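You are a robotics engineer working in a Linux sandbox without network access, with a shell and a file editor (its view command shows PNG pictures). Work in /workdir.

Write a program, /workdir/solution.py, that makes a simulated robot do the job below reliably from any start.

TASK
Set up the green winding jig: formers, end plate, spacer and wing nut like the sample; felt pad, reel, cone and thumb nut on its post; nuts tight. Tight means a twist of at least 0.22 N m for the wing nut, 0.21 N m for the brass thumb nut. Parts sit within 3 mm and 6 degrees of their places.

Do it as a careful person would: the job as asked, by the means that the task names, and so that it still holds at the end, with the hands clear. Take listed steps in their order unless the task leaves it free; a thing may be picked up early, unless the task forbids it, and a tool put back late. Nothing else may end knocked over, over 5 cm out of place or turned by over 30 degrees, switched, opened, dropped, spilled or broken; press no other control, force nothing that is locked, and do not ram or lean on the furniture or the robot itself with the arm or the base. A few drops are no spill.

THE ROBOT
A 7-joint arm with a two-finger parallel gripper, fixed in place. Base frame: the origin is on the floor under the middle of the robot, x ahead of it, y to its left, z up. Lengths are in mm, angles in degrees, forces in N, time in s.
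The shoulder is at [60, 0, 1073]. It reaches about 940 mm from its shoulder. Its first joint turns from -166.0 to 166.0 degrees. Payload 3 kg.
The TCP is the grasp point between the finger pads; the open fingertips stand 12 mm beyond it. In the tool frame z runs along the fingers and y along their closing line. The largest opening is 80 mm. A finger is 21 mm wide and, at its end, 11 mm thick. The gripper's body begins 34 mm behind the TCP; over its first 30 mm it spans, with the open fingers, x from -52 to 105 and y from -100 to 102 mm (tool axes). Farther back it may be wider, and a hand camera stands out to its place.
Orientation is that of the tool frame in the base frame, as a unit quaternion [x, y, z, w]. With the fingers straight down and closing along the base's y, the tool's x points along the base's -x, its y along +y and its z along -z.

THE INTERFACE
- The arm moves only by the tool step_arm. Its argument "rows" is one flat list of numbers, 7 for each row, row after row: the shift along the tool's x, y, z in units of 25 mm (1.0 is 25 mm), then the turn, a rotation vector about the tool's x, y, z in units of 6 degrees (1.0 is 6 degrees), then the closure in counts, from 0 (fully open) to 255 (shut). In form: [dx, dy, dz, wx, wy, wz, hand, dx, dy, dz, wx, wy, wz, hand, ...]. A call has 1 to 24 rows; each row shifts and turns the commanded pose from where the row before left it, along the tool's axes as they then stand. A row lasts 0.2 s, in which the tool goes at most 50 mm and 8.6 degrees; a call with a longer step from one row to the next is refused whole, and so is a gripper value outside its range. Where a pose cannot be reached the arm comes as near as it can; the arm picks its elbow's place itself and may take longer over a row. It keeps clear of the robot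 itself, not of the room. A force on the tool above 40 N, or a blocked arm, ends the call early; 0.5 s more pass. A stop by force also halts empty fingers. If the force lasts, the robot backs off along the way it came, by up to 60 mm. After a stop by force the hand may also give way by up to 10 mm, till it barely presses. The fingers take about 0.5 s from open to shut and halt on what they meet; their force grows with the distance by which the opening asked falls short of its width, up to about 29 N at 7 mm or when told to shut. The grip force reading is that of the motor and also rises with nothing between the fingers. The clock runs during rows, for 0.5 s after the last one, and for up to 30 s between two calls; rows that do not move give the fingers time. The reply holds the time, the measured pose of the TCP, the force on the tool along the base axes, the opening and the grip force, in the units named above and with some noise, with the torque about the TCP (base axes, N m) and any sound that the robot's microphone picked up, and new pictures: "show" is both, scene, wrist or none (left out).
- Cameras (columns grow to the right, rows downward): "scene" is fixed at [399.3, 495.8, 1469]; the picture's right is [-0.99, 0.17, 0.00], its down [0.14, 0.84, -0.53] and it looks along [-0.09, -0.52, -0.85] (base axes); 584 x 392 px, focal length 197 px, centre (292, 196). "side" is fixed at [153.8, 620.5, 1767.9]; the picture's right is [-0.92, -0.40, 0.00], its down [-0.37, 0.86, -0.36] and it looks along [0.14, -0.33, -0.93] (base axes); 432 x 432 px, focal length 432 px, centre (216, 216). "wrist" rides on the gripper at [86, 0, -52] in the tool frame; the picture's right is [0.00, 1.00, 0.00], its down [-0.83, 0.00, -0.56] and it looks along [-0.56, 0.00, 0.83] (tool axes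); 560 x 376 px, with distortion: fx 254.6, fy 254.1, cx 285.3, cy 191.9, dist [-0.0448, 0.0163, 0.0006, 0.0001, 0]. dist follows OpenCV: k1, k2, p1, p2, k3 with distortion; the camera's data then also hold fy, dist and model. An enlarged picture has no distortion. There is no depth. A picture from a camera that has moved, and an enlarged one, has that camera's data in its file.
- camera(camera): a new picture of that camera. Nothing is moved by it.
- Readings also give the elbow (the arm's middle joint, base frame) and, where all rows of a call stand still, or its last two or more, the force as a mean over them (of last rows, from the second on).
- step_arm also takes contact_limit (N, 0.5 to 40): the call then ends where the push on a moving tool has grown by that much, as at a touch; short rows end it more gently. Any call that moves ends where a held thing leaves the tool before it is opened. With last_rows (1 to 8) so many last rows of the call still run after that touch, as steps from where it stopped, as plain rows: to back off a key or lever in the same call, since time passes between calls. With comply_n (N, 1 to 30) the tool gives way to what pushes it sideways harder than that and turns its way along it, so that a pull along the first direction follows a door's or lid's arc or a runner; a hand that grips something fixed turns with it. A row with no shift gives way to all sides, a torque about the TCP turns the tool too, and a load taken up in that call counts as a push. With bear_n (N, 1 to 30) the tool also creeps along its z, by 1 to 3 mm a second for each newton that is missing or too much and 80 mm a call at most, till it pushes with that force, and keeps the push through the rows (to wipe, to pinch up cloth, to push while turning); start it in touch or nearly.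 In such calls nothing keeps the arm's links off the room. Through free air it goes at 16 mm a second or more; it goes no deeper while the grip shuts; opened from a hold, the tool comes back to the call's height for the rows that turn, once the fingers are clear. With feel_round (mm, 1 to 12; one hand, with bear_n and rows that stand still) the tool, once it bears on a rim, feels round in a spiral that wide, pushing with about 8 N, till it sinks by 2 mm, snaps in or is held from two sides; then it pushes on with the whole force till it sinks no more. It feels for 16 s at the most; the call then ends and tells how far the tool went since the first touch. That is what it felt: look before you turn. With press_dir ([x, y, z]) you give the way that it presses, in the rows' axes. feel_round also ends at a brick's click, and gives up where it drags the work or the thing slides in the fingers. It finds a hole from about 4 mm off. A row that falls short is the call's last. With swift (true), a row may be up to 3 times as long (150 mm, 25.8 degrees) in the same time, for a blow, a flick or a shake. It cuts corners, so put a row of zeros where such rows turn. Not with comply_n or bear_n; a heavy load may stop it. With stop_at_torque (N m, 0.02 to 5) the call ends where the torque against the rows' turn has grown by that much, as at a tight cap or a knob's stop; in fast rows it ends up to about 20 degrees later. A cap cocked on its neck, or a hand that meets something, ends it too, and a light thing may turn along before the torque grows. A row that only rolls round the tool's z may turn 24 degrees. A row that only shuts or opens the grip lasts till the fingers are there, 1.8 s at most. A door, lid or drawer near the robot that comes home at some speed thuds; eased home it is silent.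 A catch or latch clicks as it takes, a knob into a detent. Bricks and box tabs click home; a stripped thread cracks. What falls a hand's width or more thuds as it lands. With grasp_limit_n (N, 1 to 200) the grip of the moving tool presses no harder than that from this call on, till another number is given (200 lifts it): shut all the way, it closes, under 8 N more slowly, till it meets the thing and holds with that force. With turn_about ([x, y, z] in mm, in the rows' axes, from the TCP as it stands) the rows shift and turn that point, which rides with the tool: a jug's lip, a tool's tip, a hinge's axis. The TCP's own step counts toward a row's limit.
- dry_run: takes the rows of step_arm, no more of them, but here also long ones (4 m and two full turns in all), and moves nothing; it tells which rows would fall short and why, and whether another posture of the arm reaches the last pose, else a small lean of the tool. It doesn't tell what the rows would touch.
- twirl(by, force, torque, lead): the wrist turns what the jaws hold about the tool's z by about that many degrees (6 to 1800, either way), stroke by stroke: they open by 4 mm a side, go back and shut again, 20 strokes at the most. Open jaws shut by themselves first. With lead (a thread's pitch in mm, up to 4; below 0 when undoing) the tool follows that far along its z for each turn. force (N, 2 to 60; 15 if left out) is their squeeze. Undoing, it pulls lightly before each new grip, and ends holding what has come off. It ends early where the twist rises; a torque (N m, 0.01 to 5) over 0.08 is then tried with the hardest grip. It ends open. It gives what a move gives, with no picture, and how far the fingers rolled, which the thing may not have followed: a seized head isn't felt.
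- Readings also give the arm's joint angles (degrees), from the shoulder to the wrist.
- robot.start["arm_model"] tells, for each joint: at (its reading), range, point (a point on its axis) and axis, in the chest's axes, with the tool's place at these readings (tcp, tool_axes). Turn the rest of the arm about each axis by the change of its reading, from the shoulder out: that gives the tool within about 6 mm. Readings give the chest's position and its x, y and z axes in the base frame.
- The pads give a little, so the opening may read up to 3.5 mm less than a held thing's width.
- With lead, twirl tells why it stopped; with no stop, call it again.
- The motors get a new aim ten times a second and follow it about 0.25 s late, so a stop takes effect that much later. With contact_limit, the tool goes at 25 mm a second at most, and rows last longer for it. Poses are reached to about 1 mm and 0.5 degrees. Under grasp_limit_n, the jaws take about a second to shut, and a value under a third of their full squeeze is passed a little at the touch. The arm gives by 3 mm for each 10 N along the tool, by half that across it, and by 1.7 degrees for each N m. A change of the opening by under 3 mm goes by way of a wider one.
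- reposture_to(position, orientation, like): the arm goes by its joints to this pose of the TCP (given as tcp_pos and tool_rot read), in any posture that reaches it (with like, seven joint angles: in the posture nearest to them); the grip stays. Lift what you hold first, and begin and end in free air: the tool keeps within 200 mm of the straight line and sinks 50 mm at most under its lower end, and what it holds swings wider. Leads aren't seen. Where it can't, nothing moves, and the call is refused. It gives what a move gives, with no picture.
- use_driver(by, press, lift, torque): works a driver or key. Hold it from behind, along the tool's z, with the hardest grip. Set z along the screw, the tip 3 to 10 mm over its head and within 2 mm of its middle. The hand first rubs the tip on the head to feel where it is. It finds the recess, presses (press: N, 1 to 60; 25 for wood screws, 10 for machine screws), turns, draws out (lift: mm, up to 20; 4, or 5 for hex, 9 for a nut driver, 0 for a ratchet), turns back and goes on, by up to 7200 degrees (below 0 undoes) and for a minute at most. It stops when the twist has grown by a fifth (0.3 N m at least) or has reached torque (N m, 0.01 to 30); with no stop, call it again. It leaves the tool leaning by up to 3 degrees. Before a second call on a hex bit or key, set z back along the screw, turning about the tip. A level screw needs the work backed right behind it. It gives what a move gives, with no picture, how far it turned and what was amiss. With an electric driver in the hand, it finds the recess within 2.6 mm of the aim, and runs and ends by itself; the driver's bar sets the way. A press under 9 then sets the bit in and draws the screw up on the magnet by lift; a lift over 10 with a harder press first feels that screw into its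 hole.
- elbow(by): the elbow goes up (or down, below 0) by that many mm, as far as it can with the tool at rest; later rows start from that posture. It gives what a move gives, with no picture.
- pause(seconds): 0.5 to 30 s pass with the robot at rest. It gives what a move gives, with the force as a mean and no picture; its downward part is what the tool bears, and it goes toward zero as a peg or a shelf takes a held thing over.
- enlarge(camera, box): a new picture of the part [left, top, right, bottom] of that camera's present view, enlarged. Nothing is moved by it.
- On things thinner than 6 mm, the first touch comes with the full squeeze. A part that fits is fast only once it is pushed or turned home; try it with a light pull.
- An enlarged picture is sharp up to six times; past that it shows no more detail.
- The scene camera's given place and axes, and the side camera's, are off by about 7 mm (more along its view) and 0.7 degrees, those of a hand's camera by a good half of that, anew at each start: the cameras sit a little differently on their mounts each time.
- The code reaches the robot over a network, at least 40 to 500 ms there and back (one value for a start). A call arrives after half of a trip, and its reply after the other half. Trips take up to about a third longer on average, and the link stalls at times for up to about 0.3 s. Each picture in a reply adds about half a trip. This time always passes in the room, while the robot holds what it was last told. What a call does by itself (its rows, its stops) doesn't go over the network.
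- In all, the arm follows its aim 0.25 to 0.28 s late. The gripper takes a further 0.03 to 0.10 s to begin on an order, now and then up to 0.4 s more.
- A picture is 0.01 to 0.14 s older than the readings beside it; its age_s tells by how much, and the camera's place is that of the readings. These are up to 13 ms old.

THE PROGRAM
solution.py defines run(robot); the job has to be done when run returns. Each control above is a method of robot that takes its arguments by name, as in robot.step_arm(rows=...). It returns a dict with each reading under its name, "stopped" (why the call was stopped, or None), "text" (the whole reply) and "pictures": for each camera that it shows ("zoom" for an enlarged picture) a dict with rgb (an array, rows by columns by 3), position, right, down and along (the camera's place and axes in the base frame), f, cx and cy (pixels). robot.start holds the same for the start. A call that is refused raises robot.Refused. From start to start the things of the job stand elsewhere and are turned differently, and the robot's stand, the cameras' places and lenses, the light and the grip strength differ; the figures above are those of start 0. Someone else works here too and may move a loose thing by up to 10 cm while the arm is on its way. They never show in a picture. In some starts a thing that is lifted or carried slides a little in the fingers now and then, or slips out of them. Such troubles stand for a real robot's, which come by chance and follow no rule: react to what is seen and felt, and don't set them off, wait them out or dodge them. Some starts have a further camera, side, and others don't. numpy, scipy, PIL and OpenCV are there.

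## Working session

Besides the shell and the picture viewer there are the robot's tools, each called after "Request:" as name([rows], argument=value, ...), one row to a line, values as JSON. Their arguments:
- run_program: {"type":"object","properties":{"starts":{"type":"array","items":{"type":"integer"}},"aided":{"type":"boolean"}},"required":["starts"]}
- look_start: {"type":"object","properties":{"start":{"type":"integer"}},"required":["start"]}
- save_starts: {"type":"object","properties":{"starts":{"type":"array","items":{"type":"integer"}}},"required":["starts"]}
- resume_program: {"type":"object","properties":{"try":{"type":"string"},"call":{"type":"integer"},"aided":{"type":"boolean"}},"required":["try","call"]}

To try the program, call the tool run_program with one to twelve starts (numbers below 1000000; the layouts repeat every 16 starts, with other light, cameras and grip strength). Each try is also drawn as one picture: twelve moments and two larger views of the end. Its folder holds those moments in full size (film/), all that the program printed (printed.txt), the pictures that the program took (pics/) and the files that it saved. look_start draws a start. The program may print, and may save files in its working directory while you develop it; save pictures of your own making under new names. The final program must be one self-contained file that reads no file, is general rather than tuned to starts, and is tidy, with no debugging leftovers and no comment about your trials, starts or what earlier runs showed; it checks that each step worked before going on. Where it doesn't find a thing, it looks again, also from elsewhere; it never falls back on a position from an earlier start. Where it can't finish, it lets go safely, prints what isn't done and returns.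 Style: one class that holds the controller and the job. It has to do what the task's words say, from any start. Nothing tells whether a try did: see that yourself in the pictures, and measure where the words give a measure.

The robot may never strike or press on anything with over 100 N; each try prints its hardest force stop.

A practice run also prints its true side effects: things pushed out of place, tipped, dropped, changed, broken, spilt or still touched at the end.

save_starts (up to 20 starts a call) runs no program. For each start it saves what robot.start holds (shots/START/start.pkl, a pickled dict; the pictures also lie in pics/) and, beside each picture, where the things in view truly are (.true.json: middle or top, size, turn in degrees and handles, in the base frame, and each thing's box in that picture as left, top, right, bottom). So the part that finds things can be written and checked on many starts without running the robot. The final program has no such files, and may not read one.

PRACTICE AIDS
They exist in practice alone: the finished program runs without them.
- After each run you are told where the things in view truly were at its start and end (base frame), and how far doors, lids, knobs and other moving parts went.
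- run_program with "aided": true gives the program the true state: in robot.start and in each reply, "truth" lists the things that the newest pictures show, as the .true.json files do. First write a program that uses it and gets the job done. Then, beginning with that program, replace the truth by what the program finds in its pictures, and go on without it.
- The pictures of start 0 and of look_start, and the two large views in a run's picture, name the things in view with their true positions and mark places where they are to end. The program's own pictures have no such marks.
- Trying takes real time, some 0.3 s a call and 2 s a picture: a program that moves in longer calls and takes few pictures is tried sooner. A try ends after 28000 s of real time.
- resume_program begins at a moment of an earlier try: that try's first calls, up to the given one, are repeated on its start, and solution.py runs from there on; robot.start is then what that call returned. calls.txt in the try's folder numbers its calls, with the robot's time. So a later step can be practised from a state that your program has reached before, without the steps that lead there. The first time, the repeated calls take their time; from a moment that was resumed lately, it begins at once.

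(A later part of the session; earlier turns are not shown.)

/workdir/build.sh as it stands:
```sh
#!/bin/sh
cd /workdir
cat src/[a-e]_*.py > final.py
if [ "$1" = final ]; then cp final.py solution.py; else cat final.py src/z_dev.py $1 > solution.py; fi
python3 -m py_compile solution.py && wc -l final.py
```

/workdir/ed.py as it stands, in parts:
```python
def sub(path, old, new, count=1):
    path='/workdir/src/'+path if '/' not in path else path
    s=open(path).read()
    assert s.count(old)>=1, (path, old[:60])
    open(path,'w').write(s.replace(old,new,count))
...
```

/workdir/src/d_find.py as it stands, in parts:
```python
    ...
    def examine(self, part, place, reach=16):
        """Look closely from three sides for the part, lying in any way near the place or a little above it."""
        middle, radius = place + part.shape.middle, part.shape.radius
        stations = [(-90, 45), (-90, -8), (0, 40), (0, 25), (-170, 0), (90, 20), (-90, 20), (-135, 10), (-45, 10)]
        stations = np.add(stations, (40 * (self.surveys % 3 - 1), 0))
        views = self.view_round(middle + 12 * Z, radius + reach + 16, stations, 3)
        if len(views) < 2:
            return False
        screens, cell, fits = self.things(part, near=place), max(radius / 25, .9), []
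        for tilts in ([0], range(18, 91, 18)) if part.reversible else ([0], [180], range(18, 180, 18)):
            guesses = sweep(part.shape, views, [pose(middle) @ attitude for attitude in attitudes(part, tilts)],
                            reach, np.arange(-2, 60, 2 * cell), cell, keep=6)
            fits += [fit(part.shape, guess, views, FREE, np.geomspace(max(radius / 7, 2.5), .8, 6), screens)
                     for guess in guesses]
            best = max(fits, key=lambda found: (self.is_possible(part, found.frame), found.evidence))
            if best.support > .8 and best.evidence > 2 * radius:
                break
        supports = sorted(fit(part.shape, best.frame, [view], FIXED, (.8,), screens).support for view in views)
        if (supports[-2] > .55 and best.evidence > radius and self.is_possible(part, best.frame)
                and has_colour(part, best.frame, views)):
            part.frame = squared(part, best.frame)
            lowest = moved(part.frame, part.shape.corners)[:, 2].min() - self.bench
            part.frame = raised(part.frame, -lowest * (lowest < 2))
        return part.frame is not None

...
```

```bash
cd /workdir && cat src/e_handle.py
```

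```text
    # ------------------------------------------------------------ handling parts

    def pick_up(self, part):
        """Take the part from where it lies, after a last look at it; tell if it is in the hand."""
        hills = self.hills(self.relief(self.things(part)))
        grasp = self.plan_grasp(part, hills)
        if not grasp:
            return False
        part.failed_grasps.append(grasp.tool)
        if not self.approach(self.hover_over(hills, grasp.tool, grasp.opening), grasp.opening):
            return False
        seen, _ = self.look_again(part, [part.frame], reach=6)
        if seen.support < .5:
            self.lose(part, place_of(part.frame))
            return False
        target, part.frame = seen.frame @ inv(part.frame) @ grasp.tool, seen.frame
        if self.follow([backed(target, norm(place_of(self.aim) - place_of(grasp.tool)))]) or self.lower(target) > 2.5:
            return False
        self.set_jaws(0)
        self.lose(part, place_of(part.frame))
        if not part.width - 5 < self.opening < grasp.span + 3:
            self.set_jaws(grasp.opening)
            return False
        part.failed_grasps.pop()
        self.held = Record(part=part, hold=grasp.hold, width=self.opening)
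        return True

    def approach(self, hover, opening):
        """Come down from above to the pose, with the jaws this wide; tell if that went through."""
        if not self.swing(hover):
            return False
        self.set_jaws(opening)
        return not self.follow([hover])

    def still_holds(self):
        """Whether the held part is still between the fingers; if not, it is looked for next under the hand."""
        if self.held and (self.opening < self.held.part.width - 6 or 'left the tool' in str(self.reply['stopped'])):
            self.lose(self.held.part, place_of(self.tool))
            self.held = None
            self.rise()
        return self.held is not None

    def carry(self, target, hills):
        """Take the held part to above the target, clear of everything on the way; tell if it got there."""
        start, part = self.aim, self.held.part
        corners = self.route(place_of(start), place_of(target), part.shape.radius)
        lengths = np.append(0, np.cumsum(norm(np.diff(corners, axis=0)[:, :2], axis=1) + 1))
        turn = (wrapped(bearing_of(place_of(target) - SHOULDER) - bearing_of(place_of(start) - SHOULDER))
                + self.joints[6] - self.posture(target)[6])
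        turn += wrapped(yaw_of(target) - yaw_of(start) - turn)
        rest = rotation_of(inv(spin(turn * Z) @ start) @ target)
        shares = np.linspace(0, 1, int(max(lengths[-1] / 28, (abs(turn) + norm(rest)) / 7.5)) + 2)
        places = interpolate.interp1d(lengths / lengths[-1], corners, axis=0)(shares)
        path = [pose(place, share * turn * Z) @ spin(rotation_of(start)) @ spin(share * rest)
                for place, share in zip(places, shares)]
        points = np.vstack([BODY_SKIN, finger_skin(round(self.opening)), moved(self.held.hold, part.shape.points)])
        needed = np.array([max(tool[2, 3] + self.shortfall(hills, moved(tool, points))[-1], self.bench + 75)
                           for tool in path])
        heights = np.minimum(np.maximum.accumulate(needed), np.maximum.accumulate(needed[::-1])[::-1])
        heights = ndimage.maximum_filter(heights, 3)
        stopped = self.follow([raised(tool, height - tool[2, 3]) for tool, height in zip(path, heights)], pace=40)
        return self.still_holds() and not stopped

    def measure_hold(self):
        """Measure the held part's pose in the hand; tell if it shows there."""
        part, upright = self.held.part, spin(180 * X)
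        frame = upright @ self.held.hold
        view = self.picture(moved(self.tool @ self.held.hold, part.shape.middle), part.shape.radius + 10)
        view.frame = upright @ inv(self.tool) @ view.frame
        pivot, fits = pose(moved(frame, part.grip * Z)), []
        for pitches, freedom in (([0], (5, 5, 5, .001, .001, .001)), (range(-48, 49, 6), (5, 5, 5, .5, 20, .5))):
            guesses = [pivot @ spin(pitch * Y) @ inv(pivot) @ frame for pitch in pitches]
            guesses = sweep(part.shape, [view], guesses, 9, np.arange(-9, 5.), cell=.6, keep=3)
            fits.append(best_fit(part.shape, guesses + [frame], [view], freedom))
        best = fits[1] if fits[1].support > fits[0].support + .08 else fits[0]
        if best.support > .45:
            self.held.hold = upright @ best.frame
        return best.support > .45

    def let_go(self):
        self.set_jaws(self.held.width + 14)
        self.held = None

    def set_down(self):
        """Put the held part down, as upright as the hand can, on a free spot; then see how it lies."""
        part, hold = self.held.part, self.held.hold
        hills = self.hills(self.relief(self.things()))
        lean = np.clip(lean_of(inv(hold)), *LEAN_LIMITS)
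        points = np.vstack([moved(hold, part.shape.corners), finger_skin(round(self.opening))])
        for spot in self.free_spots(part):
            options = []
            for turn in range(-180, 180, 20):
                tool = pointing_down((0, 0, 0), yaw_of(self.tool) + turn, lean)
                middle, lowest = moved(tool @ hold, part.shape.middle), moved(tool, points)[:, 2].min()
                tool = pose(spot - (*middle[:2], lowest - .5)) @ tool
                options.append((self.crowding(hills, tool, self.opening + 14) + abs(turn) / 180, tool))
            tool = next((tool for cost, tool in sorted(options, key=lambda option: option[0])
                         if cost < 8 and self.reaches(tool)), None)
            if tool is not None:
                break
        else:
            tool, spot = self.tool, np.append(place_of(self.tool)[:2], self.bench)
            tool = raised(tool, self.bench - moved(tool, points)[:, 2].min())
        if self.carry(tool, hills):
            self.follow([self.hover_over(hills, tool, self.opening)])
        if self.still_holds():
            self.lower(raised(tool, self.bench - moved(tool, points)[:, 2].min() + .5))
            self.let_go()
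            self.lose(part, spot)
            self.examine(part, spot)

    def yaw_for_pin(self, part):
        """The held part's yaw on the jig that leaves the hand most room as it goes down the pin; or None."""
        if part.stroke:
            return self.wrist_room(part)[0] - yaw_of(self.jig) - yaw_of(inv(self.held.hold))
        heights = self.relief(self.things())
        axis = np.round(cells(self.grid, place_of(self.seat_of(part)))).astype(int).tolist()
        hills = self.hills(cv2.circle(heights, axis, int(45 / self.grid.cell), 0, cv2.FILLED))
        options = []
        for yaw in (90, 270) if part.period else range(0, 360, 10):
            tool = self.deepest(part, yaw)
            joints = self.posture(tool)
            if joints is not None:
                detour = abs(joints[6] - self.joints[6]) / 300
                options.append((self.crowding(hills, tool, self.opening + 14) + detour, yaw))
        return min(options)[1] if options else None

    def deepest(self, part, yaw):
        """The tool's pose with the held part on its seat or in the thread's start, or the palm just over the pin."""
        tool = self.seat_of(part, yaw) @ inv(self.held.hold)
        if part.stroke:
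            return raised(tool, part.pin.tip - NUT_ENTRY - part.seat)
        return raised(tool, max(0, self.bench + part.pin.tip - PALM + 2 - tool[2, 3]))

    def put_on_pin(self):
        """Carry the held part to its pin and slide it down, or start it on the thread; tell if it is on."""
        part = self.held.part
        yaw = self.yaw_for_pin(part)
        if yaw is None:
            return False
        above = raised(self.seat_of(part, yaw), part.pin.tip + 5 - part.seat)
        if not self.carry(above @ inv(self.held.hold), self.hills(self.relief(self.things()))):
            return False
        for _ in range(3):
            if not (self.still_holds() and self.measure_hold() and self.is_mountable(part, self.held.hold)):
                break
            start = above @ inv(self.held.hold)
            if not self.follow([start], pace=10) and self.slide_on(part, self.deepest(part, yaw)):
                return True
            if self.still_holds():
                self.follow([raised(self.aim, start[2, 3] + 15 - self.aim[2, 3])], pace=15)
        return False

    def slide_on(self, part, target):
        """Go down the pin to the target, feeling for the way where the part catches; tell if it got there."""
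        push, width, tolerance = (6, 2, 1.5) if part.stroke else (8, 3, 3.5)
        left, before = self.lower(target), np.inf
        while self.still_holds() and tolerance < left < before - 1:
            self.send([self.row()] * 4, bear_n=push, feel_round=width)
            left, before = self.tool[2, 3] - target[2, 3], left
        if not self.held or left > tolerance:
            return False
        if part.stroke:
            self.roll(self.wrist_room(part)[1], bear_n=3)
        elif before < np.inf:
            self.follow([raised(target, left + 1)])
        return True

    def install(self, part):
        """Get the part to its seat, each time going on from how it is seen to lie; tell if it sits there."""
        for _ in range(14):
            if part.frame is None and not self.find(part):
                break
            height = self.height_on_pin(part)
            if height is not None and height < part.leeway:
                part.frame, part.mounted = part.frame if part.stroke else self.seat_of(part), True
                break
            if height is not None and part.stroke and height < part.pin.tip - part.seat:
                self.run_down(part, height)
            elif self.pick_up(part):
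                if self.is_mountable(part, self.held.hold) and self.put_on_pin():
                    self.let_go()
                    self.look_at_pin(part)
                elif self.still_holds():
                    self.set_down()
        return part.mounted

    # ------------------------------------------------------------ the nuts

    def wrist_room(self, nut):
        """The tool's first yaw and the length for strokes that keep off the spindle and the wrist's stops."""
        low, high = self.chain.range[6]
        outward = bearing_of(place_of(self.seat_of(nut)) - SHOULDER) + 180 - (low + high) / 2
        middle = wrapped(outward - yaw_of(self.jig) - 180) if nut.pin is POST else -25
        first, last = np.clip([middle - nut.stroke / 2, middle + nut.stroke / 2], *np.array([low - high, high - low]) / 2.25)
        return outward - first, last - first

    def roll(self, degrees, lead=0, pace=23, **options):
        """Turn the hand about its own axis, above 0 to tighten, while it goes down by lead; tell if a twist ended it."""
        count = int(abs(degrees) / pace) + 1
        return 'torque' in str(self.send([self.row(lead / count * Z, degrees / count * Z)] * count, **options))

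    def grip_nut(self, nut):
        """Take hold of the nut on its pin, square to any wings; tell if it is between the fingers."""
        yaw, _ = self.wrist_room(nut)
        yaw -= (yaw - yaw_of(nut.frame)) % nut.period if nut.period else 0
        height = max(self.height_on_pin(nut), 0) + nut.tip_height + FINGERTIP
        grip = pointing_down(place_of(self.seat_of(nut)) + height * Z, yaw)
        if not self.approach(raised(grip, 30), 2 * nut.shape.radius + 10) or self.lower(grip) > 2.5:
            return False
        self.set_jaws(0)
        return abs(self.opening - nut.width) < 5

    def grip_again(self, nut):
        """Open the jaws, turn back toward the start of a stroke as far as any wings allow, and shut them."""
        turned = self.turned(nut)
        self.set_jaws(2 * nut.shape.radius + 10)
        self.roll(-nut.period * ((turned + 20) // nut.period) if nut.period else -turned)
        self.set_jaws(0)

    def turned(self, nut):
        """How far the hand has come in its stroke."""
        return (self.wrist_room(nut)[0] - yaw_of(self.aim) + 45) % 360 - 45

    def turn_on(self, nut, way):
        """Screw the gripped nut on by this many mm, stroke by stroke; tell if it met its seat before that."""
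        _, stroke = self.wrist_room(nut)
        lowest = self.seat_of(nut)[2, 3] + nut.tip_height + FINGERTIP
        left = 360 * way / THREAD_PITCH
        while left > 0:
            if self.turned(nut) > stroke - 10:
                self.grip_again(nut)
            degrees = min(stroke - self.turned(nut), left)
            if self.roll(degrees, np.clip(self.aim[2, 3] - lowest, 0, THREAD_PITCH * degrees / 360), stop_at_torque=.15):
                return True
            left -= degrees
        return False

    def leave_nut(self, nut):
        self.set_jaws(2 * nut.shape.radius + 10)
        self.look_at_pin(nut)

    def run_down(self, nut, height):
        """Screw the nut from this height down to just above its seat."""
        if self.grip_nut(nut):
            self.turn_on(nut, height - 1.3)
        self.leave_nut(nut)

    def twist_tight(self, nut):
        """Turn the seated nut slowly to well past tight; where the pads slip before that, feel if it is tight."""
        for share in (1.7, 1.7, 1.2):
            self.grip_again(nut)
            if self.roll(100, pace=2.2, stop_at_torque=share * nut.twist):
                return True
        return False

    def tighten(self, nut):
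        """Screw the nut home and twist it; tell if it was felt to be tight and is seen on its seat."""
        for _ in range(3):
            if not self.install(nut):
                break
            tight = self.grip_nut(nut) and self.turn_on(nut, 5) and self.twist_tight(nut)
            self.leave_nut(nut)
            nut.mounted = False
            if tight and self.install(nut):
                return True
        return False

    # ------------------------------------------------------------ the job

    def is_in_the_way(self, part):
        """Whether the part leans or lies on something, or will be hemmed in by the time that it is needed."""
        if tilt_of(part.frame) > 1 or part.frame[2, 3] > self.bench + 3:
            return True
        now, later = (self.plan_grasp(part, self.hills(self.relief(self.with_mounted(parts, part))))
                      for parts in ([], self.parts[:self.parts.index(part)]))
        return now and (not later or later.cost > now.cost + 3)

    def clear_the_way(self):
        """Move the parts that are in the way to free spots, the highest first."""
        known = [part for part in self.parts[1:] if part.frame is not None]
        for part in sorted(known, key=lambda part: -moved(part.frame, part.shape.middle)[2]):
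            for _ in range(4):
                if (part.frame is None and not self.find(part)) or not self.is_in_the_way(part):
                    break
                if self.pick_up(part):
                    self.set_down()

    def work(self):
        """Do the job as far as it goes, and strike what is done off the list."""
        views = self.find_jig()
        if views:
            self.map_bench(views)
            self.clear_the_way()
            for stack in self.stacks:
                for part in takewhile(self.install, stack):
                    self.to_do.remove(f'mounting the {part.name}')
            for *_, nut in self.stacks:
                if nut.mounted and self.tighten(nut):
                    self.to_do.remove(f'tightening the {nut.name}')

    def run(self):
        try:
            self.work()
        except self.robot.Refused as refusal:
            print('The robot refused a move:', refusal)
            if self.held:
                self.set_down()
        self.set_jaws(80)
        self.rise()
        print('Not done: ' + '; '.join(self.to_do) if self.to_do else 'The jig is set up and both nuts are tight.')


def run(robot):
    JigSetup(robot).run()
```

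```bash
cd /workdir && cat src/z_dev.py tmp/xdrop.py ed.py sm.py tmp/fd.py tmp/nf.py; ls runs | tail -30; df -h /workdir | tail -1
```

```text
# ======== development wrapper
import pickle as _pickle, time as _time, functools as _ft, traceback as _tb
_log = open('log.txt', 'w'); _t0 = _time.time(); _depth = [0]
def note(*a): print('  ' * _depth[0], *a, file=_log, flush=True)
def _slim(o):
    if isinstance(o, Record) and hasattr(o, 'tone'):
        return dict(VIEW=1, rgb=np.clip(o.rgb * _white[0] + .5, 0, 255).astype(np.uint8), lens=o.lens, frame=o.frame, clear=(o.clear > .5))
    if isinstance(o, dict): return {k: _slim(v) for k, v in o.items()}
    if isinstance(o, (list, tuple)): return [_slim(v) for v in o]
    return o
def keep(name, o): _pickle.dump(_slim(o), open(name + '.pkl', 'wb'))
def _f(o):
    if isinstance(o, np.ndarray) and o.shape == (4, 4):
        return '<%.1f %.1f %.1f y%.1f t%.1f>' % (*o[:3, 3], yaw_of(o), 180 - tilt_of(o) if o[2, 2] < -.7 else tilt_of(o))
    if isinstance(o, np.ndarray): return str(o.round(1).tolist()) if o.size < 9 else 'array'
    if isinstance(o, Record):
        if hasattr(o, 'name'): return o.name
        if hasattr(o, 'tone'): return 'view%s' % getattr(o, 'n', '')
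        if hasattr(o, 'planes'): return 'shape'
        return '{' + ' '.join(k + '=' + _f(v) for k, v in vars(o).items()) + '}'
    if isinstance(o, (list, tuple)): return '[' + ' '.join(_f(v) for v in o[:7]) + (' ..%d]' % len(o) if len(o) > 7 else ']')
    if isinstance(o, (float, np.floating)): return '%.2f' % o
    return str(o)[:60]
class _Spy:
    def __init__(s, r): s._r = r; s.start = r.start; s.Refused = r.Refused; s.truth = {}; s.n = 0
    def __getattr__(s, n):
        def call(**k):
            s.n += 1
            try: r = getattr(s._r, n)(**k)
            except s.Refused as e: note('#', n, 'REFUSED', e); raise
            for t in r.get('truth', []): s.truth[t['name']] = t
            if n not in ('camera', 'enlarge'):
                q = pose(r['tcp_pos'], np.degrees(Rotation.from_quat(r['tool_rot']).as_rotvec()))
                note('#%d' % s.n, n[:4], len(k.get('rows', [])) // 7, {a: b for a, b in k.items() if a not in ('rows', 'show', 'like', 'position', 'orientation')} or '', 't%.0f' % r['clock'], _f(q), 'F', r['ft_force'], 'Tz', r['torque'][2], 'w', r['width'], r['finger_force'],
                     'q', np.round(r['joint angles']).astype(int).tolist(), (r['stopped'] or '')[:70], r.get('sound', ''))
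            return r
        return call
def _trace(fn, skip):
    @_ft.wraps(fn)
    def g(*a, **k):
        note('>', fn.__name__, ' '.join(_f(x) for x in a[skip:]), ' '.join(n + '=' + _f(v) for n, v in k.items())); _depth[0] += 1; t = _time.process_time()
        try: r = fn(*a, **k)
        finally: _depth[0] -= 1
        note('<', fn.__name__, _f(r), 'cpu %.1f real %.0f' % (_time.process_time() - t, _time.time() - _t0)); return r
    return g
def _result(fn):
    def g(*a, **k):
        r = fn(*a, **k); note('=', fn.__name__, _f(a[2]) if fn.__name__ == 'fit' else '', _f(r)); return r
    return g
fit = _result(fit); sweep = _result(sweep); spot_jig = _result(spot_jig); solve_mount = _result(solve_mount); has_colour = _result(has_colour)
_QUIET = 'read forward posture overhead reaches row send follow settle rise swing set_jaws picture corrected sight rough_jig_poses __init__ things is_vacant seat_of relief hills shortfall crowding hover_over grasps with_mounted deepest still_holds roll let_go is_possible wrist_room turned lose grip_again approach'.split()
_QUIET += globals().get('_MORE_QUIET', [])
for _n, _fn in list(vars(JigSetup).items()):
    if callable(_fn) and _n not in _QUIET and not isinstance(_fn, staticmethod): setattr(JigSetup, _n, _trace(_fn, 1))
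_picture = JigSetup.picture; _count = [0]; _white = [1]
def _pic(self, *a, **k):
    v = _picture(self, *a, **k); _count[0] += 1; v.n = _count[0]; _white[0] = self.white
    keep('v%03d' % v.n, dict(view=v, tool=self.tool, opening=self.opening, truth=dict(self.robot.truth), mount=self.mount, white=self.white)); return v
JigSetup.picture = _pic
_send = JigSetup.send; _swing = JigSetup.swing
def _err(self): note('  err', (place_of(self.tool) - place_of(self.aim)).round(1).tolist(), rotation_of(self.tool @ inv(self.aim)).round(1).tolist())
def _send2(self, *a, **k):
    r = _send(self, *a, **k)
    if r: note('  STOPTEXT', r)
    else: _err(self)
    return r
def _swing2(self, *a, **k):
    r = _swing(self, *a, **k)
    if r: _err(self)
    return r
JigSetup.send = _send2; JigSetup.swing = _swing2
def _state(job): return {k: v for k, v in vars(job).items() if k not in ('robot', 'reply')}
_install = JigSetup.install
def _inst(self, part):
    _pickle.dump(_state(self), open('state_%s_%d.pkl' % (part.name.replace(' ', '_'), self.robot.n), 'wb'))
    return _install(self, part)
JigSetup.install = _inst
def run(robot):
    job = JigSetup(_Spy(robot))
    try: job.run()
    except Exception: note(_tb.format_exc()); print(_tb.format_exc()[-600:])
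    note('END real %.0f cpu %.0f' % (_time.time() - _t0, _time.process_time()))

import random as _random
_NAMES={'spacer':'aluminium spacer','felt pad':'red felt pad','reel':'copper reel','cone':'black cone','thumb nut':'brass thumb nut'}
_dropped = set(); _rng = [None]; _armed = [False]
_put = JigSetup.put_on_pin; _send3 = JigSetup.send; _carry = JigSetup.carry; _find = JigSetup.find
def _put2(self):
    if _rng[0] is None: _rng[0] = _random.Random(int(1000 * self.jig[0, 3]))
    name = self.held.part.name
    if name not in _dropped and _rng[0].random() < (.5 if 'former' in name else 1):
        _armed[0] = True
    _dropped.add(name)
    try: return _put(self)
    finally: _armed[0] = False
def _send4(self, rows, **k):
    if _armed[0]:
        _armed[0] = False
        n = _rng[0].randint(2, len(rows) - 1)
        rows = [np.array(r) for r in rows] + [self.row()] * 5
        wide = int(max(0, (80 - self.opening - 8) / 80 * 255))
        rows[n][6] = rows[n + 1][6] = wide
        rows = rows[:n + 2] + [self.row()] * 3
        r = _send3(self, rows, **k)
        note('FORCED', self.held.part.name, _f(self.tool), 'jig', _f(place_of(inv(self.jig) @ self.tool)))
        if self.opening > self.held.part.width - 6: note('STILLHELD'); return 'forced'
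        return r
    return _send3(self, rows, **k)
def _find2(self, part):
    n = self.robot.n; self.robot.truth.pop(_NAMES.get(part.name, part.name), None)
    r = _find(self, part)
    t = self.robot.truth.get(_NAMES.get(part.name, part.name))
    note('FOUND', part.name, r and _f(part.frame @ pose(part.shape.middle)), 'TRUE', t and (t['centre'], t.get('yaw'), t.get('tilt'), 'jig', _f(moved(inv(self.jig), t['centre']))), 'calls', self.robot.n - n)
    return r
JigSetup.put_on_pin = _put2; JigSetup.send = _send4; JigSetup.find = _find2
def sub(path, old, new, count=1):
    path='/workdir/src/'+path if '/' not in path else path
    s=open(path).read()
    assert s.count(old)>=1, (path, old[:60])
    open(path,'w').write(s.replace(old,new,count))
def between(path, a, b, new):
    path='/workdir/src/'+path if '/' not in path else path
    s=open(path).read(); i=s.index(a); j=s.index(b,i) if b else len(s)
    open(path,'w').write(s[:i]+new+s[j:])
A,B,C,D,E,Z='a_geometry.py b_pictures.py c_arm.py d_find.py e_handle.py z_dev.py'.split()
# compact story of a run
import re,sys
for d in sys.argv[1:]:
    out=[]; last=0; cur=''
    for l in open(d+'/log.txt'):
        w=l.split()
        if not w: continue
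        if w[0]=='>' and w[1] in('install','tighten'): out.append('\n ' *0+('|' if w[1]=='install' else '||T ')+''.join(x[:5] for x in w[2:]))
        if w[0]=='>' and w[1]=='clear_the_way': out.append('|clear')
        if w[0]=='>' and w[1]=='pick_up': cur=''.join(x[:5] for x in w[2:])
        if w[0]=='<' and w[1] in('pick_up','put_on_pin','find','examine','slide_on','measure_hold','grip_nut','tighten'):
            if w[1]=='examine': out.append('x' if w[2]=='True' else 'X')
            elif w[1]=='pick_up': out.append(('p' if w[2]=='True' else 'PICKFAIL')+('(%s)'%cur if '|clear' in out and not any(o[0]=='|' for o in out[out.index('|clear')+1:]) else ''))
            elif w[1]=='find' or w[2]!='True': out.append(w[1]+('' if w[2]=='True' else '-FAIL'))
        if w[0]=='<' and w[1] in('set_down','survey','run_down'): out.append(w[1])
        if w[0]=='STOPTEXT':
            if 'left the tool' in l: out.append('DROP')
            elif 'passed its limit' in l or 'blocked' in l: out.append('FORCE')
        if w[0][0]=='#' and 'feel_round' in l: out.append('f')
        if 'REFUSED' in l: out.append('REFUSED')
        if w[0]=='END': out.append(' '.join(w))
    print(d.split('_')[-1],' '.join(out))
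import re,sys
for d in sys.argv[1:]:
    out=[]; cur=None
    for l in open(d+'/log.txt'):
        s=l.strip()
        if s.startswith('FORCED'):
            m=re.match(r'FORCED (.*) <.*jig \[(.*), (.*), (.*)\]',s); out.append('\n  %s@(%.0f %.0f %.0f)'%(m[1],*map(float,m.groups()[1:])))
        elif 'left the tool' in s and s.startswith('STOPTEXT'): out.append('D')
        elif s.startswith('STILLHELD'): out.append('HELD')
        elif s.startswith('FOUND'):
            m=re.search(r'(False|<.*?>) TRUE (.*) calls (\d+)',s)
            t=re.search(r"\], (\S+), (\S+), 'jig', '\[(.*), (.*), (.*)\]'",m[2])
            out.append('[%s true %s n%s]'%('NOTFOUND' if m[1]=='False' else m[1].split()[-1][:-1], t and 't%s (%.0f %.0f %.0f)'%(t[2],*map(float,t.groups()[2:])),m[3]))
        elif s.startswith('< pick_up'): out.append('p' if 'True' in s else 'P!')
        elif s.startswith('< plan_grasp None'): out.append('nograsp')
        elif s.startswith('< set_down'): out.append('s')
        elif s.startswith('< examine ') and out and out[-1] in('p',): out.append('x(%s)'%s.split()[2][0])
        elif s.startswith('< install'): out.append('OK' if 'True' in s else 'FAILED')
        elif 'passed its limit' in s and s.startswith('STOP'): out.append('FORCE')
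    txt=' '.join(out); txt=re.sub(r'(nograsp P! )+','nograsp* ',txt); txt=re.sub(r'(p x\(T\) s )+',lambda m:'ps*%d '%(len(m[0])//9),txt); txt=re.sub(r'(P! ){2,}',lambda m:'P!*%d '%(len(m[0])//3),txt)
    print(d.split('start')[1],txt)
# for each FOUND with a failure: examine calls near the truth and their best fits
import re,sys,numpy as np
for d in sys.argv[1:]:
    L=open(d+'/log.txt').read().split('\n')
    for i,l in enumerate(L):
        if l.strip().startswith('FOUND') and (' False ' in l or int(l.split()[-1])>60):
            m=re.search(r'TRUE \(\[(.*?)\], (\S+), (\S+),',l)
            if not m: continue
            T=np.array(eval(m[1])); j=i
            while '> find' not in L[j]: j-=1
            print(d.split('start')[1],l.strip()[:30],T,'tilt',m[3]); n=0; shown=0
            for k in range(j,i):
                if '> examine ' in L[k]:
                    n+=1; P=np.array(eval(re.search(r'\[.*\]',L[k])[0]))
                    e=k
                    while '< examine ' not in L[e]: e+=1
                    F=[(float(re.search(r'evidence=([-\d.]+)',x)[1]),re.search(r'<.*> support=\S+',x)[0]) for x in L[k:e] if '= fit' in x and x.count('view')>1]
                    if np.hypot(*(P-T)[:2])<70 and F and shown<3:
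                        shown+=1; print('    exam',n,(P-T).round(),re.search(r'view\d+',''.join(L[k:e]))[0],max(F),[x.split()[2] for x in L[k:e+1] if 'has_colour' in x],L[e].split()[2])
024_start1
024_start3
024_start5
025_start0
025_start10
025_start14
025_start15
025_start2
025_start4
025_start9
026_start14
027_start14
028_start14
029_start0
030_start33
030_start35
030_start37
030_start38
030_start39
030_start40
030_start43
030_start44
031_start48
031_start49
031_start50
031_start52
031_start55
031_start57
031_start61
031_start62
/dev/vda        252G  8.6G   73G  11% /
```

```bash
cd /workdir && cat > tmp/e50.py <<'EOF'
from ed import *
sub(D, "supports[-2] > .55 and best.evidence > radius and", "supports[-2] > .55 and best.evidence > 2 * radius and")
EOF
PYTHONPATH=. python3 tmp/e50.py && ./build.sh tmp/xdrop.py && awk 'length>120{print FILENAME": "FNR": "length}' src/[a-e]*.py
```

```text
1375 final.py
src/b_pictures.py: 51: 121
src/d_find.py: 71: 122
src/e_handle.py: 195: 125
src/e_handle.py: 199: 121
src/e_handle.py: 234: 121
```

Request:
run_program(starts=[64,65,66,68,71,73,77,78], aided=true)

```text
start 64: the program ran to its end; ended at 1280 s after 645 calls; force stops 0; side effects: none; picture: runs/032_start64/film.png
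truly, at the start (base frame, mm): largest former middle [484.0, 265.0, 767.0], turned -32.0 degrees; large former middle [326.0, 416.0, 767.0], turned 106.0 degrees; small former middle [557.0, 146.0, 767.0], turned -103.0 degrees; smallest former middle [395.0, 324.0, 767.0], turned -39.0 degrees; end plate middle [372.0, 531.0, 765.0], turned -139.0 degrees; aluminium spacer middle [472.0, 511.0, 768.0], turned -56.0 degrees; red felt pad middle [550.0, 366.0, 764.0], turned -57.0 degrees; copper reel middle [602.0, 320.0, 782.0], turned -45.0 degrees; black cone middle [243.0, 615.0, 770.0], turned -157.0 degrees; wing nut middle [447.0, 445.0, 768.0], turned 58.0 degrees; brass thumb nut middle [230.0, 446.0, 773.0], turned 8.0 degrees
truly, at the end (base frame, mm): largest former middle [161.0, 602.0, 819.0], turned -45.0 degrees; large former middle [161.0, 602.0, 834.0], turned 134.0 degrees; small former middle [161.0, 603.0, 849.0], turned -45.0 degrees; smallest former middle [161.0, 603.0, 864.0], turned -45.0 degrees; end plate middle [161.0, 603.0, 877.0], turned 135.0 degrees; aluminium spacer middle [161.0, 603.0, 890.0], turned -26.0 degrees; red felt pad middle [246.0, 518.0, 784.0], turned 5.0 degrees; copper reel middle [246.0, 518.0, 810.0], turned 68.0 degrees; black cone middle [246.0, 518.0, 834.0], turned -83.0 degrees; wing nut middle [161.0, 602.0, 906.0], turned -33.0 degrees; brass thumb nut middle [246.0, 518.0, 849.0], turned -89.0 degrees; cone holder middle [85.0, 679.0, 768.0], turned 45.0 degrees; plastic tub middle [502.0, 700.0, 803.0], turned 135.0 degrees; parts tray middle [319.0, 814.0, 772.0], turned 135.0 degrees; sample former set middle [53.0, 781.0, 823.0], turned -45.0 degrees
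The jig is set up and both nuts are tight.

start 65: the program ran to its end; ended at 1313 s after 650 calls; force stops 0; side effects: tub was pushed out of place; picture: runs/032_start65/film.png
truly, at the start (base frame, mm): largest former middle [677.0, 255.0, 767.0], turned 21.0 degrees; large former middle [523.0, 203.0, 767.0], turned 152.0 degrees; small former middle [863.0, 11.0, 767.0], turned -29.0 degrees; smallest former middle [643.0, 92.0, 767.0], turned -144.0 degrees; end plate middle [561.0, 391.0, 765.0], turned 55.0 degrees; aluminium spacer middle [715.0, 36.0, 768.0], turned -93.0 degrees; red felt pad middle [774.0, -64.0, 764.0], turned -4.0 degrees; copper reel middle [729.0, 142.0, 782.0], turned -55.0 degrees; black cone middle [489.0, 461.0, 768.0], turned 13.0 degrees; wing nut middle [555.0, 306.0, 768.0], turned 103.0 degrees; brass thumb nut middle [408.0, 540.0, 767.0], turned 96.0 degrees
truly, at the end (base frame, mm): largest former middle [373.0, 390.0, 820.0], turned 135.0 degrees; large former middle [671.0, 454.0, 767.0], turned -144.0 degrees; small former middle [863.0, 11.0, 767.0], turned -29.0 degrees; smallest former middle [643.0, 92.0, 767.0], turned -144.0 degrees; end plate middle [561.0, 391.0, 765.0], turned 55.0 degrees; aluminium spacer middle [715.0, 36.0, 768.0], turned -93.0 degrees; red felt pad middle [459.0, 305.0, 784.0], turned 3.0 degrees; copper reel middle [458.0, 306.0, 810.0], turned -72.0 degrees; black cone middle [458.0, 306.0, 834.0], turned 22.0 degrees; wing nut middle [555.0, 306.0, 768.0], turned 103.0 degrees; brass thumb nut middle [458.0, 305.0, 849.0], turned 112.0 degrees; cone holder middle [340.0, 506.0, 768.0], turned 37.0 degrees; parts tray middle [530.0, 601.0, 772.0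], turned 135.0 degrees; sample former set middle [265.0, 569.0, 823.0], turned -45.0 degrees; plastic tub middle [762.0, 512.0, 803.0], turned 138.0 degrees
Not done: mounting the large former; mounting the small former; mounting the smallest former; mounting the end plate; mounting the spacer; mounting the wing nut; tightening the wing nut

start 66: the program ran to its end; ended at 2605 s after 773 calls; force stops 0; side effects: none; picture: runs/032_start66/film.png
truly, at the start (base frame, mm): largest former middle [701.0, -307.0, 767.0], turned -93.0 degrees; large former middle [825.0, -70.0, 767.0], turned -59.0 degrees; small former middle [692.0, -468.0, 767.0], turned 180.0 degrees; smallest former middle [689.0, -166.0, 767.0], turned 83.0 degrees; end plate middle [807.0, 101.0, 765.0], turned -162.0 degrees; aluminium spacer middle [697.0, -98.0, 768.0], turned 125.0 degrees; red felt pad middle [773.0, -495.0, 764.0], turned -141.0 degrees; copper reel middle [792.0, -415.0, 782.0], turned -82.0 degrees; black cone middle [844.0, 62.0, 773.0], turned 53.0 degrees; wing nut middle [799.0, -221.0, 768.0], turned 49.0 degrees; brass thumb nut middle [768.0, 186.0, 767.0], turned -114.0 degrees; cone holder middle [690.0, 220.0, 768.0], turned 0.0 degrees
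truly, at the end (base frame, mm): largest former middle [690.0, 112.0, 819.0], turned -89.0 degrees; large former middle [690.0, 112.0, 834.0], turned -90.0 degrees; small former middle [690.0, 113.0, 849.0], turned -90.0 degrees; smallest former middle [690.0, 112.0, 864.0], turned 91.0 degrees; end plate middle [690.0, 112.0, 877.0], turned -88.0 degrees; aluminium spacer middle [689.0, 112.0, 890.0], turned 145.0 degrees; red felt pad middle [796.0, -491.0, 764.0], turned -112.0 degrees; copper reel middle [794.0, -398.0, 782.0], turned -84.0 degrees; black cone middle [726.0, -218.0, 768.0], turned -102.0 degrees; wing nut middle [704.0, 98.0, 891.0], turned 175.0 degrees; brass thumb nut middle [768.0, 186.0, 767.0], turned -114.0 degrees; oil can middle [908.0, -440.0, 853.0], turned 110.0 degrees; rewound fan stator middle [1050.0, -300.0, 837.0], turned 160.0 degrees; rewound fan bottom cover middle [1050.0, -300.0, 778.0], turned 160.0 degrees
Not done: mounting the wing nut; mounting the felt pad; mounting the reel; mounting the cone; mounting the thumb nut; tightening the wing nut; tightening the thumb nut

start 68: the program ran to its end; ended at 1782 s after 866 calls; force stops 5, the hardest at 40 N; side effects: none; picture: runs/032_start68/film.png
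truly, at the start (base frame, mm): largest former middle [301.0, 535.0, 767.0], turned 57.0 degrees; large former middle [200.0, 454.0, 767.0], turned -116.0 degrees; small former middle [366.0, 240.0, 767.0], turned -55.0 degrees; smallest former middle [287.0, 330.0, 767.0], turned -54.0 degrees; end plate middle [394.0, 429.0, 765.0], turned -46.0 degrees; aluminium spacer middle [122.0, 390.0, 768.0], turned 160.0 degrees; red felt pad middle [486.0, 261.0, 764.0], turned 5.0 degrees; copper reel middle [455.0, 152.0, 782.0], turned 114.0 degrees; black cone middle [43.0, 686.0, 768.0], turned 64.0 degrees; wing nut middle [215.0, 609.0, 768.0], turned 125.0 degrees; brass thumb nut middle [149.0, 479.0, 775.0], turned -114.0 degrees
truly, at the end (base frame, mm): largest former middle [20.0, 602.0, 819.0], turned 136.0 degrees; large former middle [20.0, 602.0, 834.0], turned 135.0 degrees; small former middle [20.0, 602.0, 849.0], turned -45.0 degrees; smallest former middle [20.0, 603.0, 864.0], turned -45.0 degrees; end plate middle [20.0, 602.0, 876.0], turned -45.0 degrees; aluminium spacer middle [20.0, 603.0, 889.0], turned 173.0 degrees; red felt pad middle [105.0, 518.0, 784.0], turned 71.0 degrees; copper reel middle [105.0, 518.0, 810.0], turned -149.0 degrees; black cone middle [105.0, 518.0, 834.0], turned 169.0 degrees; wing nut middle [20.0, 602.0, 906.0], turned 127.0 degrees; brass thumb nut middle [105.0, 518.0, 849.0], turned 171.0 degrees; cone holder middle [-57.0, 679.0, 768.0], turned 45.0 degrees; plastic tub middle [362.0, 700.0, 803.0], turned 135.0 degrees; parts tray middle [177.0, 813.0, 772.0], turned 135.0 degrees; sample former set middle [-88.0, 781.0, 823.0], turned -45.0 degrees
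The jig is set up and both nuts are tight.

start 71: the program ran to its end; ended at 1535 s after 805 calls; force stops 0; side effects: none; picture: runs/032_start71/film.png
truly, at the start (base frame, mm): largest former middle [181.0, -638.0, 767.0], turned -128.0 degrees; large former middle [367.0, -425.0, 767.0], turned -96.0 degrees; small former middle [98.0, -708.0, 767.0], turned 70.0 degrees; smallest former middle [237.0, -538.0, 767.0], turned 132.0 degrees; end plate middle [553.0, -447.0, 765.0], turned 57.0 degrees; aluminium spacer middle [288.0, -613.0, 768.0], turned 13.0 degrees; red felt pad middle [392.0, -631.0, 764.0], turned -63.0 degrees; copper reel middle [202.0, -770.0, 782.0], turned -140.0 degrees; black cone middle [447.0, -526.0, 768.0], turned 74.0 degrees; wing nut middle [337.0, -678.0, 768.0], turned -3.0 degrees; brass thumb nut middle [571.0, -363.0, 767.0], turned 144.0 degrees
truly, at the end (base frame, mm): largest former middle [532.0, -302.0, 819.0], turned -135.0 degrees; large former middle [532.0, -302.0, 834.0], turned -135.0 degrees; small former middle [532.0, -302.0, 849.0], turned 45.0 degrees; smallest former middle [532.0, -302.0, 864.0], turned -135.0 degrees; end plate middle [532.0, -303.0, 877.0], turned 45.0 degrees; aluminium spacer middle [532.0, -303.0, 890.0], turned 46.0 degrees; red felt pad middle [446.0, -387.0, 784.0], turned 24.0 degrees; copper reel middle [447.0, -387.0, 810.0], turned 114.0 degrees; black cone middle [447.0, -387.0, 834.0], turned 87.0 degrees; wing nut middle [532.0, -303.0, 906.0], turned -124.0 degrees; brass thumb nut middle [447.0, -387.0, 849.0], turned -13.0 degrees; cone holder middle [608.0, -226.0, 768.0], turned -45.0 degrees; parts tray middle [744.0, -460.0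, 772.0], turned 45.0 degrees; sample former set middle [711.0, -194.0, 823.0], turned -135.0 degrees; plastic tub middle [645.0, -680.0, 803.0], turned 31.0 degrees
The jig is set up and both nuts are tight.

start 73: the program ran to its end; ended at 1348 s after 715 calls; force stops 0; side effects: none; picture: runs/032_start73/film.png
truly, at the start (base frame, mm): largest former middle [745.0, 142.0, 767.0], turned -45.0 degrees; large former middle [567.0, 245.0, 767.0], turned -123.0 degrees; small former middle [828.0, 40.0, 767.0], turned -5.0 degrees; smallest former middle [694.0, 289.0, 767.0], turned -59.0 degrees; end plate middle [587.0, 499.0, 765.0], turned -137.0 degrees; aluminium spacer middle [519.0, 541.0, 768.0], turned -152.0 degrees; red felt pad middle [837.0, 286.0, 764.0], turned 97.0 degrees; copper reel middle [629.0, 373.0, 782.0], turned 145.0 degrees; black cone middle [469.0, 594.0, 768.0], turned 177.0 degrees; wing nut middle [874.0, 145.0, 768.0], turned 172.0 degrees; brass thumb nut middle [415.0, 396.0, 770.0], turned -114.0 degrees; sample former set middle [336.0, 640.0, 823.0], turned -45.0 degrees; cone holder middle [368.0, 537.0, 768.0], turned 45.0 degrees
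truly, at the end (base frame, mm): largest former middle [444.0, 461.0, 819.0], turned -45.0 degrees; large former middle [444.0, 461.0, 834.0], turned -45.0 degrees; small former middle [444.0, 461.0, 849.0], turned -45.0 degrees; smallest former middle [444.0, 461.0, 864.0], turned -45.0 degrees; end plate middle [444.0, 461.0, 877.0], turned -45.0 degrees; aluminium spacer middle [444.0, 461.0, 890.0], turned -123.0 degrees; red felt pad middle [528.0, 376.0, 784.0], turned 150.0 degrees; copper reel middle [988.0, 570.0, 787.0], turned -147.0 degrees; black cone middle [483.0, 594.0, 768.0], turned 177.0 degrees; wing nut middle [444.0, 461.0, 906.0], turned 134.0 degrees; brass thumb nut middle [670.0, 203.0, 767.0], turned -76.0 degrees; cone holder middle [368.0, 537.0, 768.0], turned 45.0 degrees; sample former set middle [336.0, 640.0, 823.0], turned -45.0 degrees; parts tray middle [601.0, 672.0, 772.0], turned 135.0 degrees; plastic tub middle [785.0, 559.0, 803.0], turned 135.0 degrees
Not done: mounting the reel; mounting the cone; mounting the thumb nut; tightening the thumb nut

start 77: the program ran to its end; ended at 1415 s after 691 calls; force stops 0; side effects: cw reel on the floor; picture: runs/032_start77/film.png
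truly, at the start (base frame, mm): largest former middle [599.0, 107.0, 767.0], turned -51.0 degrees; large former middle [429.0, 237.0, 767.0], turned 104.0 degrees; small former middle [665.0, 29.0, 767.0], turned -58.0 degrees; smallest former middle [566.0, 217.0, 767.0], turned -50.0 degrees; end plate middle [448.0, 420.0, 765.0], turned 9.0 degrees; aluminium spacer middle [315.0, 256.0, 768.0], turned 38.0 degrees; red felt pad middle [652.0, 199.0, 764.0], turned -45.0 degrees; copper reel middle [556.0, 334.0, 782.0], turned -138.0 degrees; black cone middle [350.0, 527.0, 768.0], turned 57.0 degrees; wing nut middle [522.0, 148.0, 768.0], turned 157.0 degrees; brass thumb nut middle [91.0, 525.0, 767.0], turned 105.0 degrees
truly, at the end (base frame, mm): largest former middle [267.0, 426.0, 820.0], turned -45.0 degrees; large former middle [267.0, 426.0, 834.0], turned 135.0 degrees; small former middle [267.0, 426.0, 849.0], turned -45.0 degrees; smallest former middle [267.0, 426.0, 864.0], turned -45.0 degrees; end plate middle [267.0, 426.0, 877.0], turned -45.0 degrees; aluminium spacer middle [288.0, 361.0, 780.0], turned 51.0 degrees; red felt pad middle [351.0, 341.0, 784.0], turned 104.0 degrees; copper reel middle [-755.0, 611.0, 27.0], turned 112.0 degrees; black cone middle [350.0, 527.0, 768.0], turned 57.0 degrees; wing nut middle [522.0, 148.0, 768.0], turned 157.0 degrees; brass thumb nut middle [91.0, 525.0, 767.0], turned 105.0 degrees; cone holder middle [191.0, 502.0, 768.0], turned 45.0 degrees; sample former set middle [159.0, 605.0, 823.0], turned -45.0 degrees
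Not done: mounting the spacer; mounting the wing nut; mounting the reel; mounting the cone; mounting the thumb nut; tightening the wing nut; tightening the thumb nut

start 78: the program ran to its end; ended at 2412 s after 987 calls; force stops 1, the hardest at 40 N; side effects: none; picture: runs/032_start78/film.png
truly, at the start (base frame, mm): largest former middle [239.0, -636.0, 767.0], turned -134.0 degrees; large former middle [418.0, -482.0, 767.0], turned 103.0 degrees; small former middle [154.0, -716.0, 767.0], turned -89.0 degrees; smallest former middle [355.0, -575.0, 767.0], turned -132.0 degrees; end plate middle [626.0, -440.0, 765.0], turned 68.0 degrees; aluminium spacer middle [268.0, -553.0, 768.0], turned -53.0 degrees; red felt pad middle [530.0, -518.0, 764.0], turned 5.0 degrees; copper reel middle [300.0, -762.0, 782.0], turned -134.0 degrees; black cone middle [469.0, -327.0, 768.0], turned -38.0 degrees; wing nut middle [459.0, -596.0, 768.0], turned 88.0 degrees; brass thumb nut middle [650.0, -437.0, 777.0], turned -128.0 degrees; cone holder middle [643.0, -262.0, 768.0], turned -45.0 degrees
truly, at the end (base frame, mm): largest former middle [567.0, -338.0, 820.0], turned -135.0 degrees; large former middle [562.0, -590.0, 767.0], turned -118.0 degrees; small former middle [154.0, -716.0, 767.0], turned -89.0 degrees; smallest former middle [355.0, -575.0, 767.0], turned -132.0 degrees; end plate middle [626.0, -440.0, 765.0], turned 68.0 degrees; aluminium spacer middle [268.0, -553.0, 768.0], turned -53.0 degrees; red felt pad middle [483.0, -423.0, 784.0], turned -45.0 degrees; copper reel middle [482.0, -423.0, 810.0], turned -167.0 degrees; black cone middle [482.0, -423.0, 834.0], turned 32.0 degrees; wing nut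 middle [459.0, -596.0, 768.0], turned 88.0 degrees; brass thumb nut middle [300.0, -650.0, 775.0], turned -28.0 degrees; cone holder middle [643.0, -262.0, 768.0], turned -45.0 degrees
Not done: mounting the large former; mounting the small former; mounting the smallest former; mounting the end plate; mounting the spacer; mounting the wing nut; mounting the thumb nut; tightening the wing nut; tightening the thumb nut
```

```bash
cd /workdir && python3 tmp/fd.py runs/032_start*; python3 tmp/nf.py runs/032_start*; grep -l Traceback runs/032*/log.txt
```

```text
64 ps*2 p OK p 
  large former@(-55 -100 91) [t0.0 true t0 (-71 -114 7) n9] p OK p OK p OK p 
  end plate@(20 -31 187) [t0.0 true t0 (22 -139 5) n21] p OK p 
  spacer@(-136 -127 75) [t0.0 true t0 (-181 -146 8) n15] p OK p 
  wing nut@(-154 -95 76) [t0.0 true t0 (-208 -94 8) n15] p OK p 
  felt pad@(-305 -17 81) [t7.5 true t0 (-335 -24 4) n15] P! [t7.5 true t0 (-354 -33 4) n16] p OK p 
  reel@(-345 -17 144) [t0.0 true t0 (-394 -19 22) n9] p OK p 
  cone@(-259 -48 74) [t0.0 true t0 (-297 -57 8) n9] p OK p 
  thumb nut@(-273 -111 76) [t0.0 true t0 (-315 -145 7) n9] p OK OK OK OK OK
65 p 
  largest former@(-106 -130 77) [t8.4 true t7 (-143 -137 15) n15] p OK p 
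  large former@(48 -1 190) [t0.0 true t0 (-117 -254 7) n92] P!*13 FAILED p 
  felt pad@(-222 -42 132) [t0.0 true t0 (-254 -72 4) n15] p OK p 
  reel@(-69 1 161) [t89.8 true t90 (-234 -70 27) n39] ps*1 p OK p 
  cone@(-54 -22 140) [t0.5 true t180 (-32 -105 8) n27] ps*2 p OK p 
  thumb nut@(-19 -104 139) [t0.0 true t0 (2 -111 7) n9] p OK OK OK
66 ps*1 P!*4 p 
  largest former@(-3 -58 190) [t0.0 true t2 (-18 -87 19) n15] p OK p 
  large former@(14 -39 189) [t9.5 true t9 (-39 -87 15) n33] p OK p 
  small former@(-56 -88 108) [t0.0 true t0 (-72 -103 7) n9] p OK p 
  smallest former@(50 0 190) [t0.0 true t0 (-63 -131 7) n21] p OK p 
  end plate@(42 -121 136) [t0.0 true t0 (47 -116 5) n9] P!*2 p OK p 
  spacer@(-23 -57 145) [t0.0 true t0 (-45 -80 8) n9] p OK p 
  wing nut@(49 1 188) [NOTFOUND true t0 (36 -15 131) n249] FAILED P! [t13.1 true t0 (-548 -102 4) n10] P! [t13.4 true t0 (-548 -102 4) n10] P!*6 [t11.7 true t0 (-554 -106 4) n10] P! [t0.0 true t0 (-554 -106 4) n6] P!*5 FAILED
68 P! ps*2 p OK p 
  large former@(31 -20 189) [t21.0 true t21 (43 -166 25) n33] p OK p OK p OK p 
  end plate@(28 -14 186) [t0.0 true t0 (-162 -109 5) n80] p OK p 
  spacer@(-163 -27 85) [t0.0 true t0 (-163 8 8) n9] p OK P! [t0.0 true t0 (-64 -164 8) n10] p 
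  wing nut@(-4 -41 174) [t0.0 true t0 (-20 -53 21) n33] ps*1 p OK p 
  felt pad@(-71 2 133) [t30.0 true t29 (-113 -3 13) n6] FORCE P! [t34.8 true t34 (-110 1 15) n7] FORCE P! [t35.1 true t34 (-110 10 15) n7] FORCE FORCE P! FORCE [t34.1 true t33 (-110 4 14) n7] p OK p 
  reel@(-469 4 76) [t0.0 true t0 (-471 3 22) n9] p OK p 
  cone@(-38 -92 101) [t36.7 true t36 (-15 -127 10) n15] P! ps*1 p OK p 
  thumb nut@(-97 -6 136) [t1.4 true t180 (-192 -11 7) n28] ps*2 p OK OK OK OK OK
71 ps*1 P! [t0.0 true t0 (-440 -17 8) n10] p OK p D 
  large former@(-150 -59 84) [t0.0 true t0 (-154 28 8) n9] p OK p 
  small former@(-492 1 75) [t0.0 true t0 (-542 21 8) n9] p OK p 
  smallest former@(-68 -89 93) [t10.1 true t10 (-97 -90 14) n15] p OK p 
  end plate@(50 -0 188) [t0.0 true t0 (-78 -244 6) n82] P!*2 ps*1 p OK p 
  spacer@(-51 -107 93) [t0.0 true t0 (-80 -138 9) n9] p OK ps*1 p 
  wing nut@(-84 -140 76) [t0.0 true t0 (-116 -179 9) n9] p OK p 
  felt pad@(-280 -79 75) [t0.0 true t0 (-283 -125 5) n9] p OK p 
  reel@(-72 0 160) [t0.0 true t180 (-200 -19 23) n27] p OK p 
  cone@(-69 1 136) [t0.0 true t0 (-83 -14 81) n6] p OK p 
  thumb nut@(-76 -3 146) [t1.1 true t180 (-124 -19 8) n27] ps*2 p OK OK OK OK OK
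73 ps*3 p OK p OK p OK p 
  smallest former@(-85 -138 85) [t0.0 true t0 (-120 -179 7) n9] p OK p 
  end plate@(4 -78 150) [t0.0 true t0 (-3 -97 5) n9] P! [t0.0 true t0 (-74 -126 5) n10] p OK p 
  spacer@(-162 -138 79) [t0.0 true t0 (-200 -106 8) n7] p OK ps*1 p 
  wing nut@(-223 -105 73) [t0.0 true t0 (-269 -70 8) n9] p OK ps*1 p 
  felt pad@(-209 -10 81) [t0.0 true t0 (-257 -18 4) n15] p OK p 
  reel@(-71 0 161) [NOTFOUND true t90 (-258 -461 27) n233] FAILED OK OK
77 p OK p 
  large former@(-142 -66 84) [t0.0 true t0 (-171 -37 7) n9] P! [t0.0 true t0 (-228 42 7) n10] p OK p OK p OK p 
  end plate@(-50 -92 140) [t0.0 true t0 (-60 -104 5) n9] p OK p 
  spacer@(28 11 187) [t0.0 true t0 (-11 32 20) n27] P!*8 [t12.2 true t0 (-11 32 20) n25] P!*5 FAILED p 
  felt pad@(-303 -79 75) [t0.0 true t0 (-318 -86 4) n9] p D [t0.0 true t0 (-187 -31 4) n27] p OK p 
  reel@(-71 1 161) [NOTFOUND true t90 (904 592 -733) n270] FAILED
78 ps*2 p OK p 
  large former@(49 1 190) [NOTFOUND true t180 (-132 -174 7) n249] FAILED ps*1 p 
  felt pad@(-72 -0 132) [t35.0 true t34 (-110 -8 15) n6] FORCE P! [t22.2 true t22 (-120 -15 11) n13] P! [t19.2 true t19 (-125 -13 10) n13] P! [t13.8 true t17 (-128 -12 10) n34] p OK ps*1 p 
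  reel@(-248 -63 92) [t0.0 true t0 (-303 -87 22) n9] p OK p 
  cone@(-202 7 75) [t0.8 true t180 (-185 67 8) n15] ps*2 p OK p 
  thumb nut@(-70 0 140) [t1.0 true t180 (-135 -16 7) n27] p D s [t2.1 true t180 (-159 -25 7) n15] p x(F) s [NOTFOUND true t90 (-359 -32 15) n265] FAILED
65 FOUND large former <670.9 455. [671. 454. 767.] tilt 0
66 FOUND wing nut False TRUE ([70 [704.  98. 891.] tilt 0
    exam 1 [-15.  14.   7.] view107 (-7.99, '<700.2 99.8 893.7 y-1.2 t3.4> support=0.31') [] False
    exam 2 [ -15.   14. -119.] view110 (8.47, '<646.0 88.3 836.4 y132.5 t62.8> support=0.45') [] False
    exam 15 [-15.  14.   7.] view165 (3.78, '<692.7 105.0 903.9 y172.2 t7.1> support=0.37') [] False
68 FOUND end plate <246.9 528.5 7 [247. 529. 765.] tilt 0
    exam 6 [-25. -19.  -5.] view89 (-2.12, '<230.9 521.4 752.2 y143.0 t12.3> support=0.34') [] False
71 FOUND end plate <614.9 -566.2  [ 615. -566.  765.] tilt 0
73 FOUND reel False TRUE ([988.0, [988. 570. 787.] tilt 90
77 FOUND reel False TRUE ([-755.0 [-755.  611.   27.] tilt 90
78 FOUND large former False TRUE  [ 562. -590.  767.] tilt 180
    exam 12 [12.  3. -7.] view95 (215.86, '<562.2 -590.1 774.8 y151.7 t1.4> support=0.81') ['False'] False
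    exam 24 [-17. -10.  -7.] view149 (209.2, '<562.0 -590.3 774.2 y151.8 t1.0> support=0.83') ['False'] False
78 FOUND thumb nut False TRUE ([3 [ 300. -650.  775.] tilt 90
    exam 3 [ -1.  -0. -15.] view279 (16.64, '<298.2 -648.1 772.6 y61.2 t43.6> support=0.42') [] False
    exam 8 [  1.   1. -15.] view308 (20.52, '<297.9 -650.0 770.6 y59.5 t43.7> support=0.44') [] False
    exam 22 [ -1.  -1. -15.] view364 (25.62, '<301.1 -648.0 770.4 y60.4 t34.1> support=0.46') [] False
```

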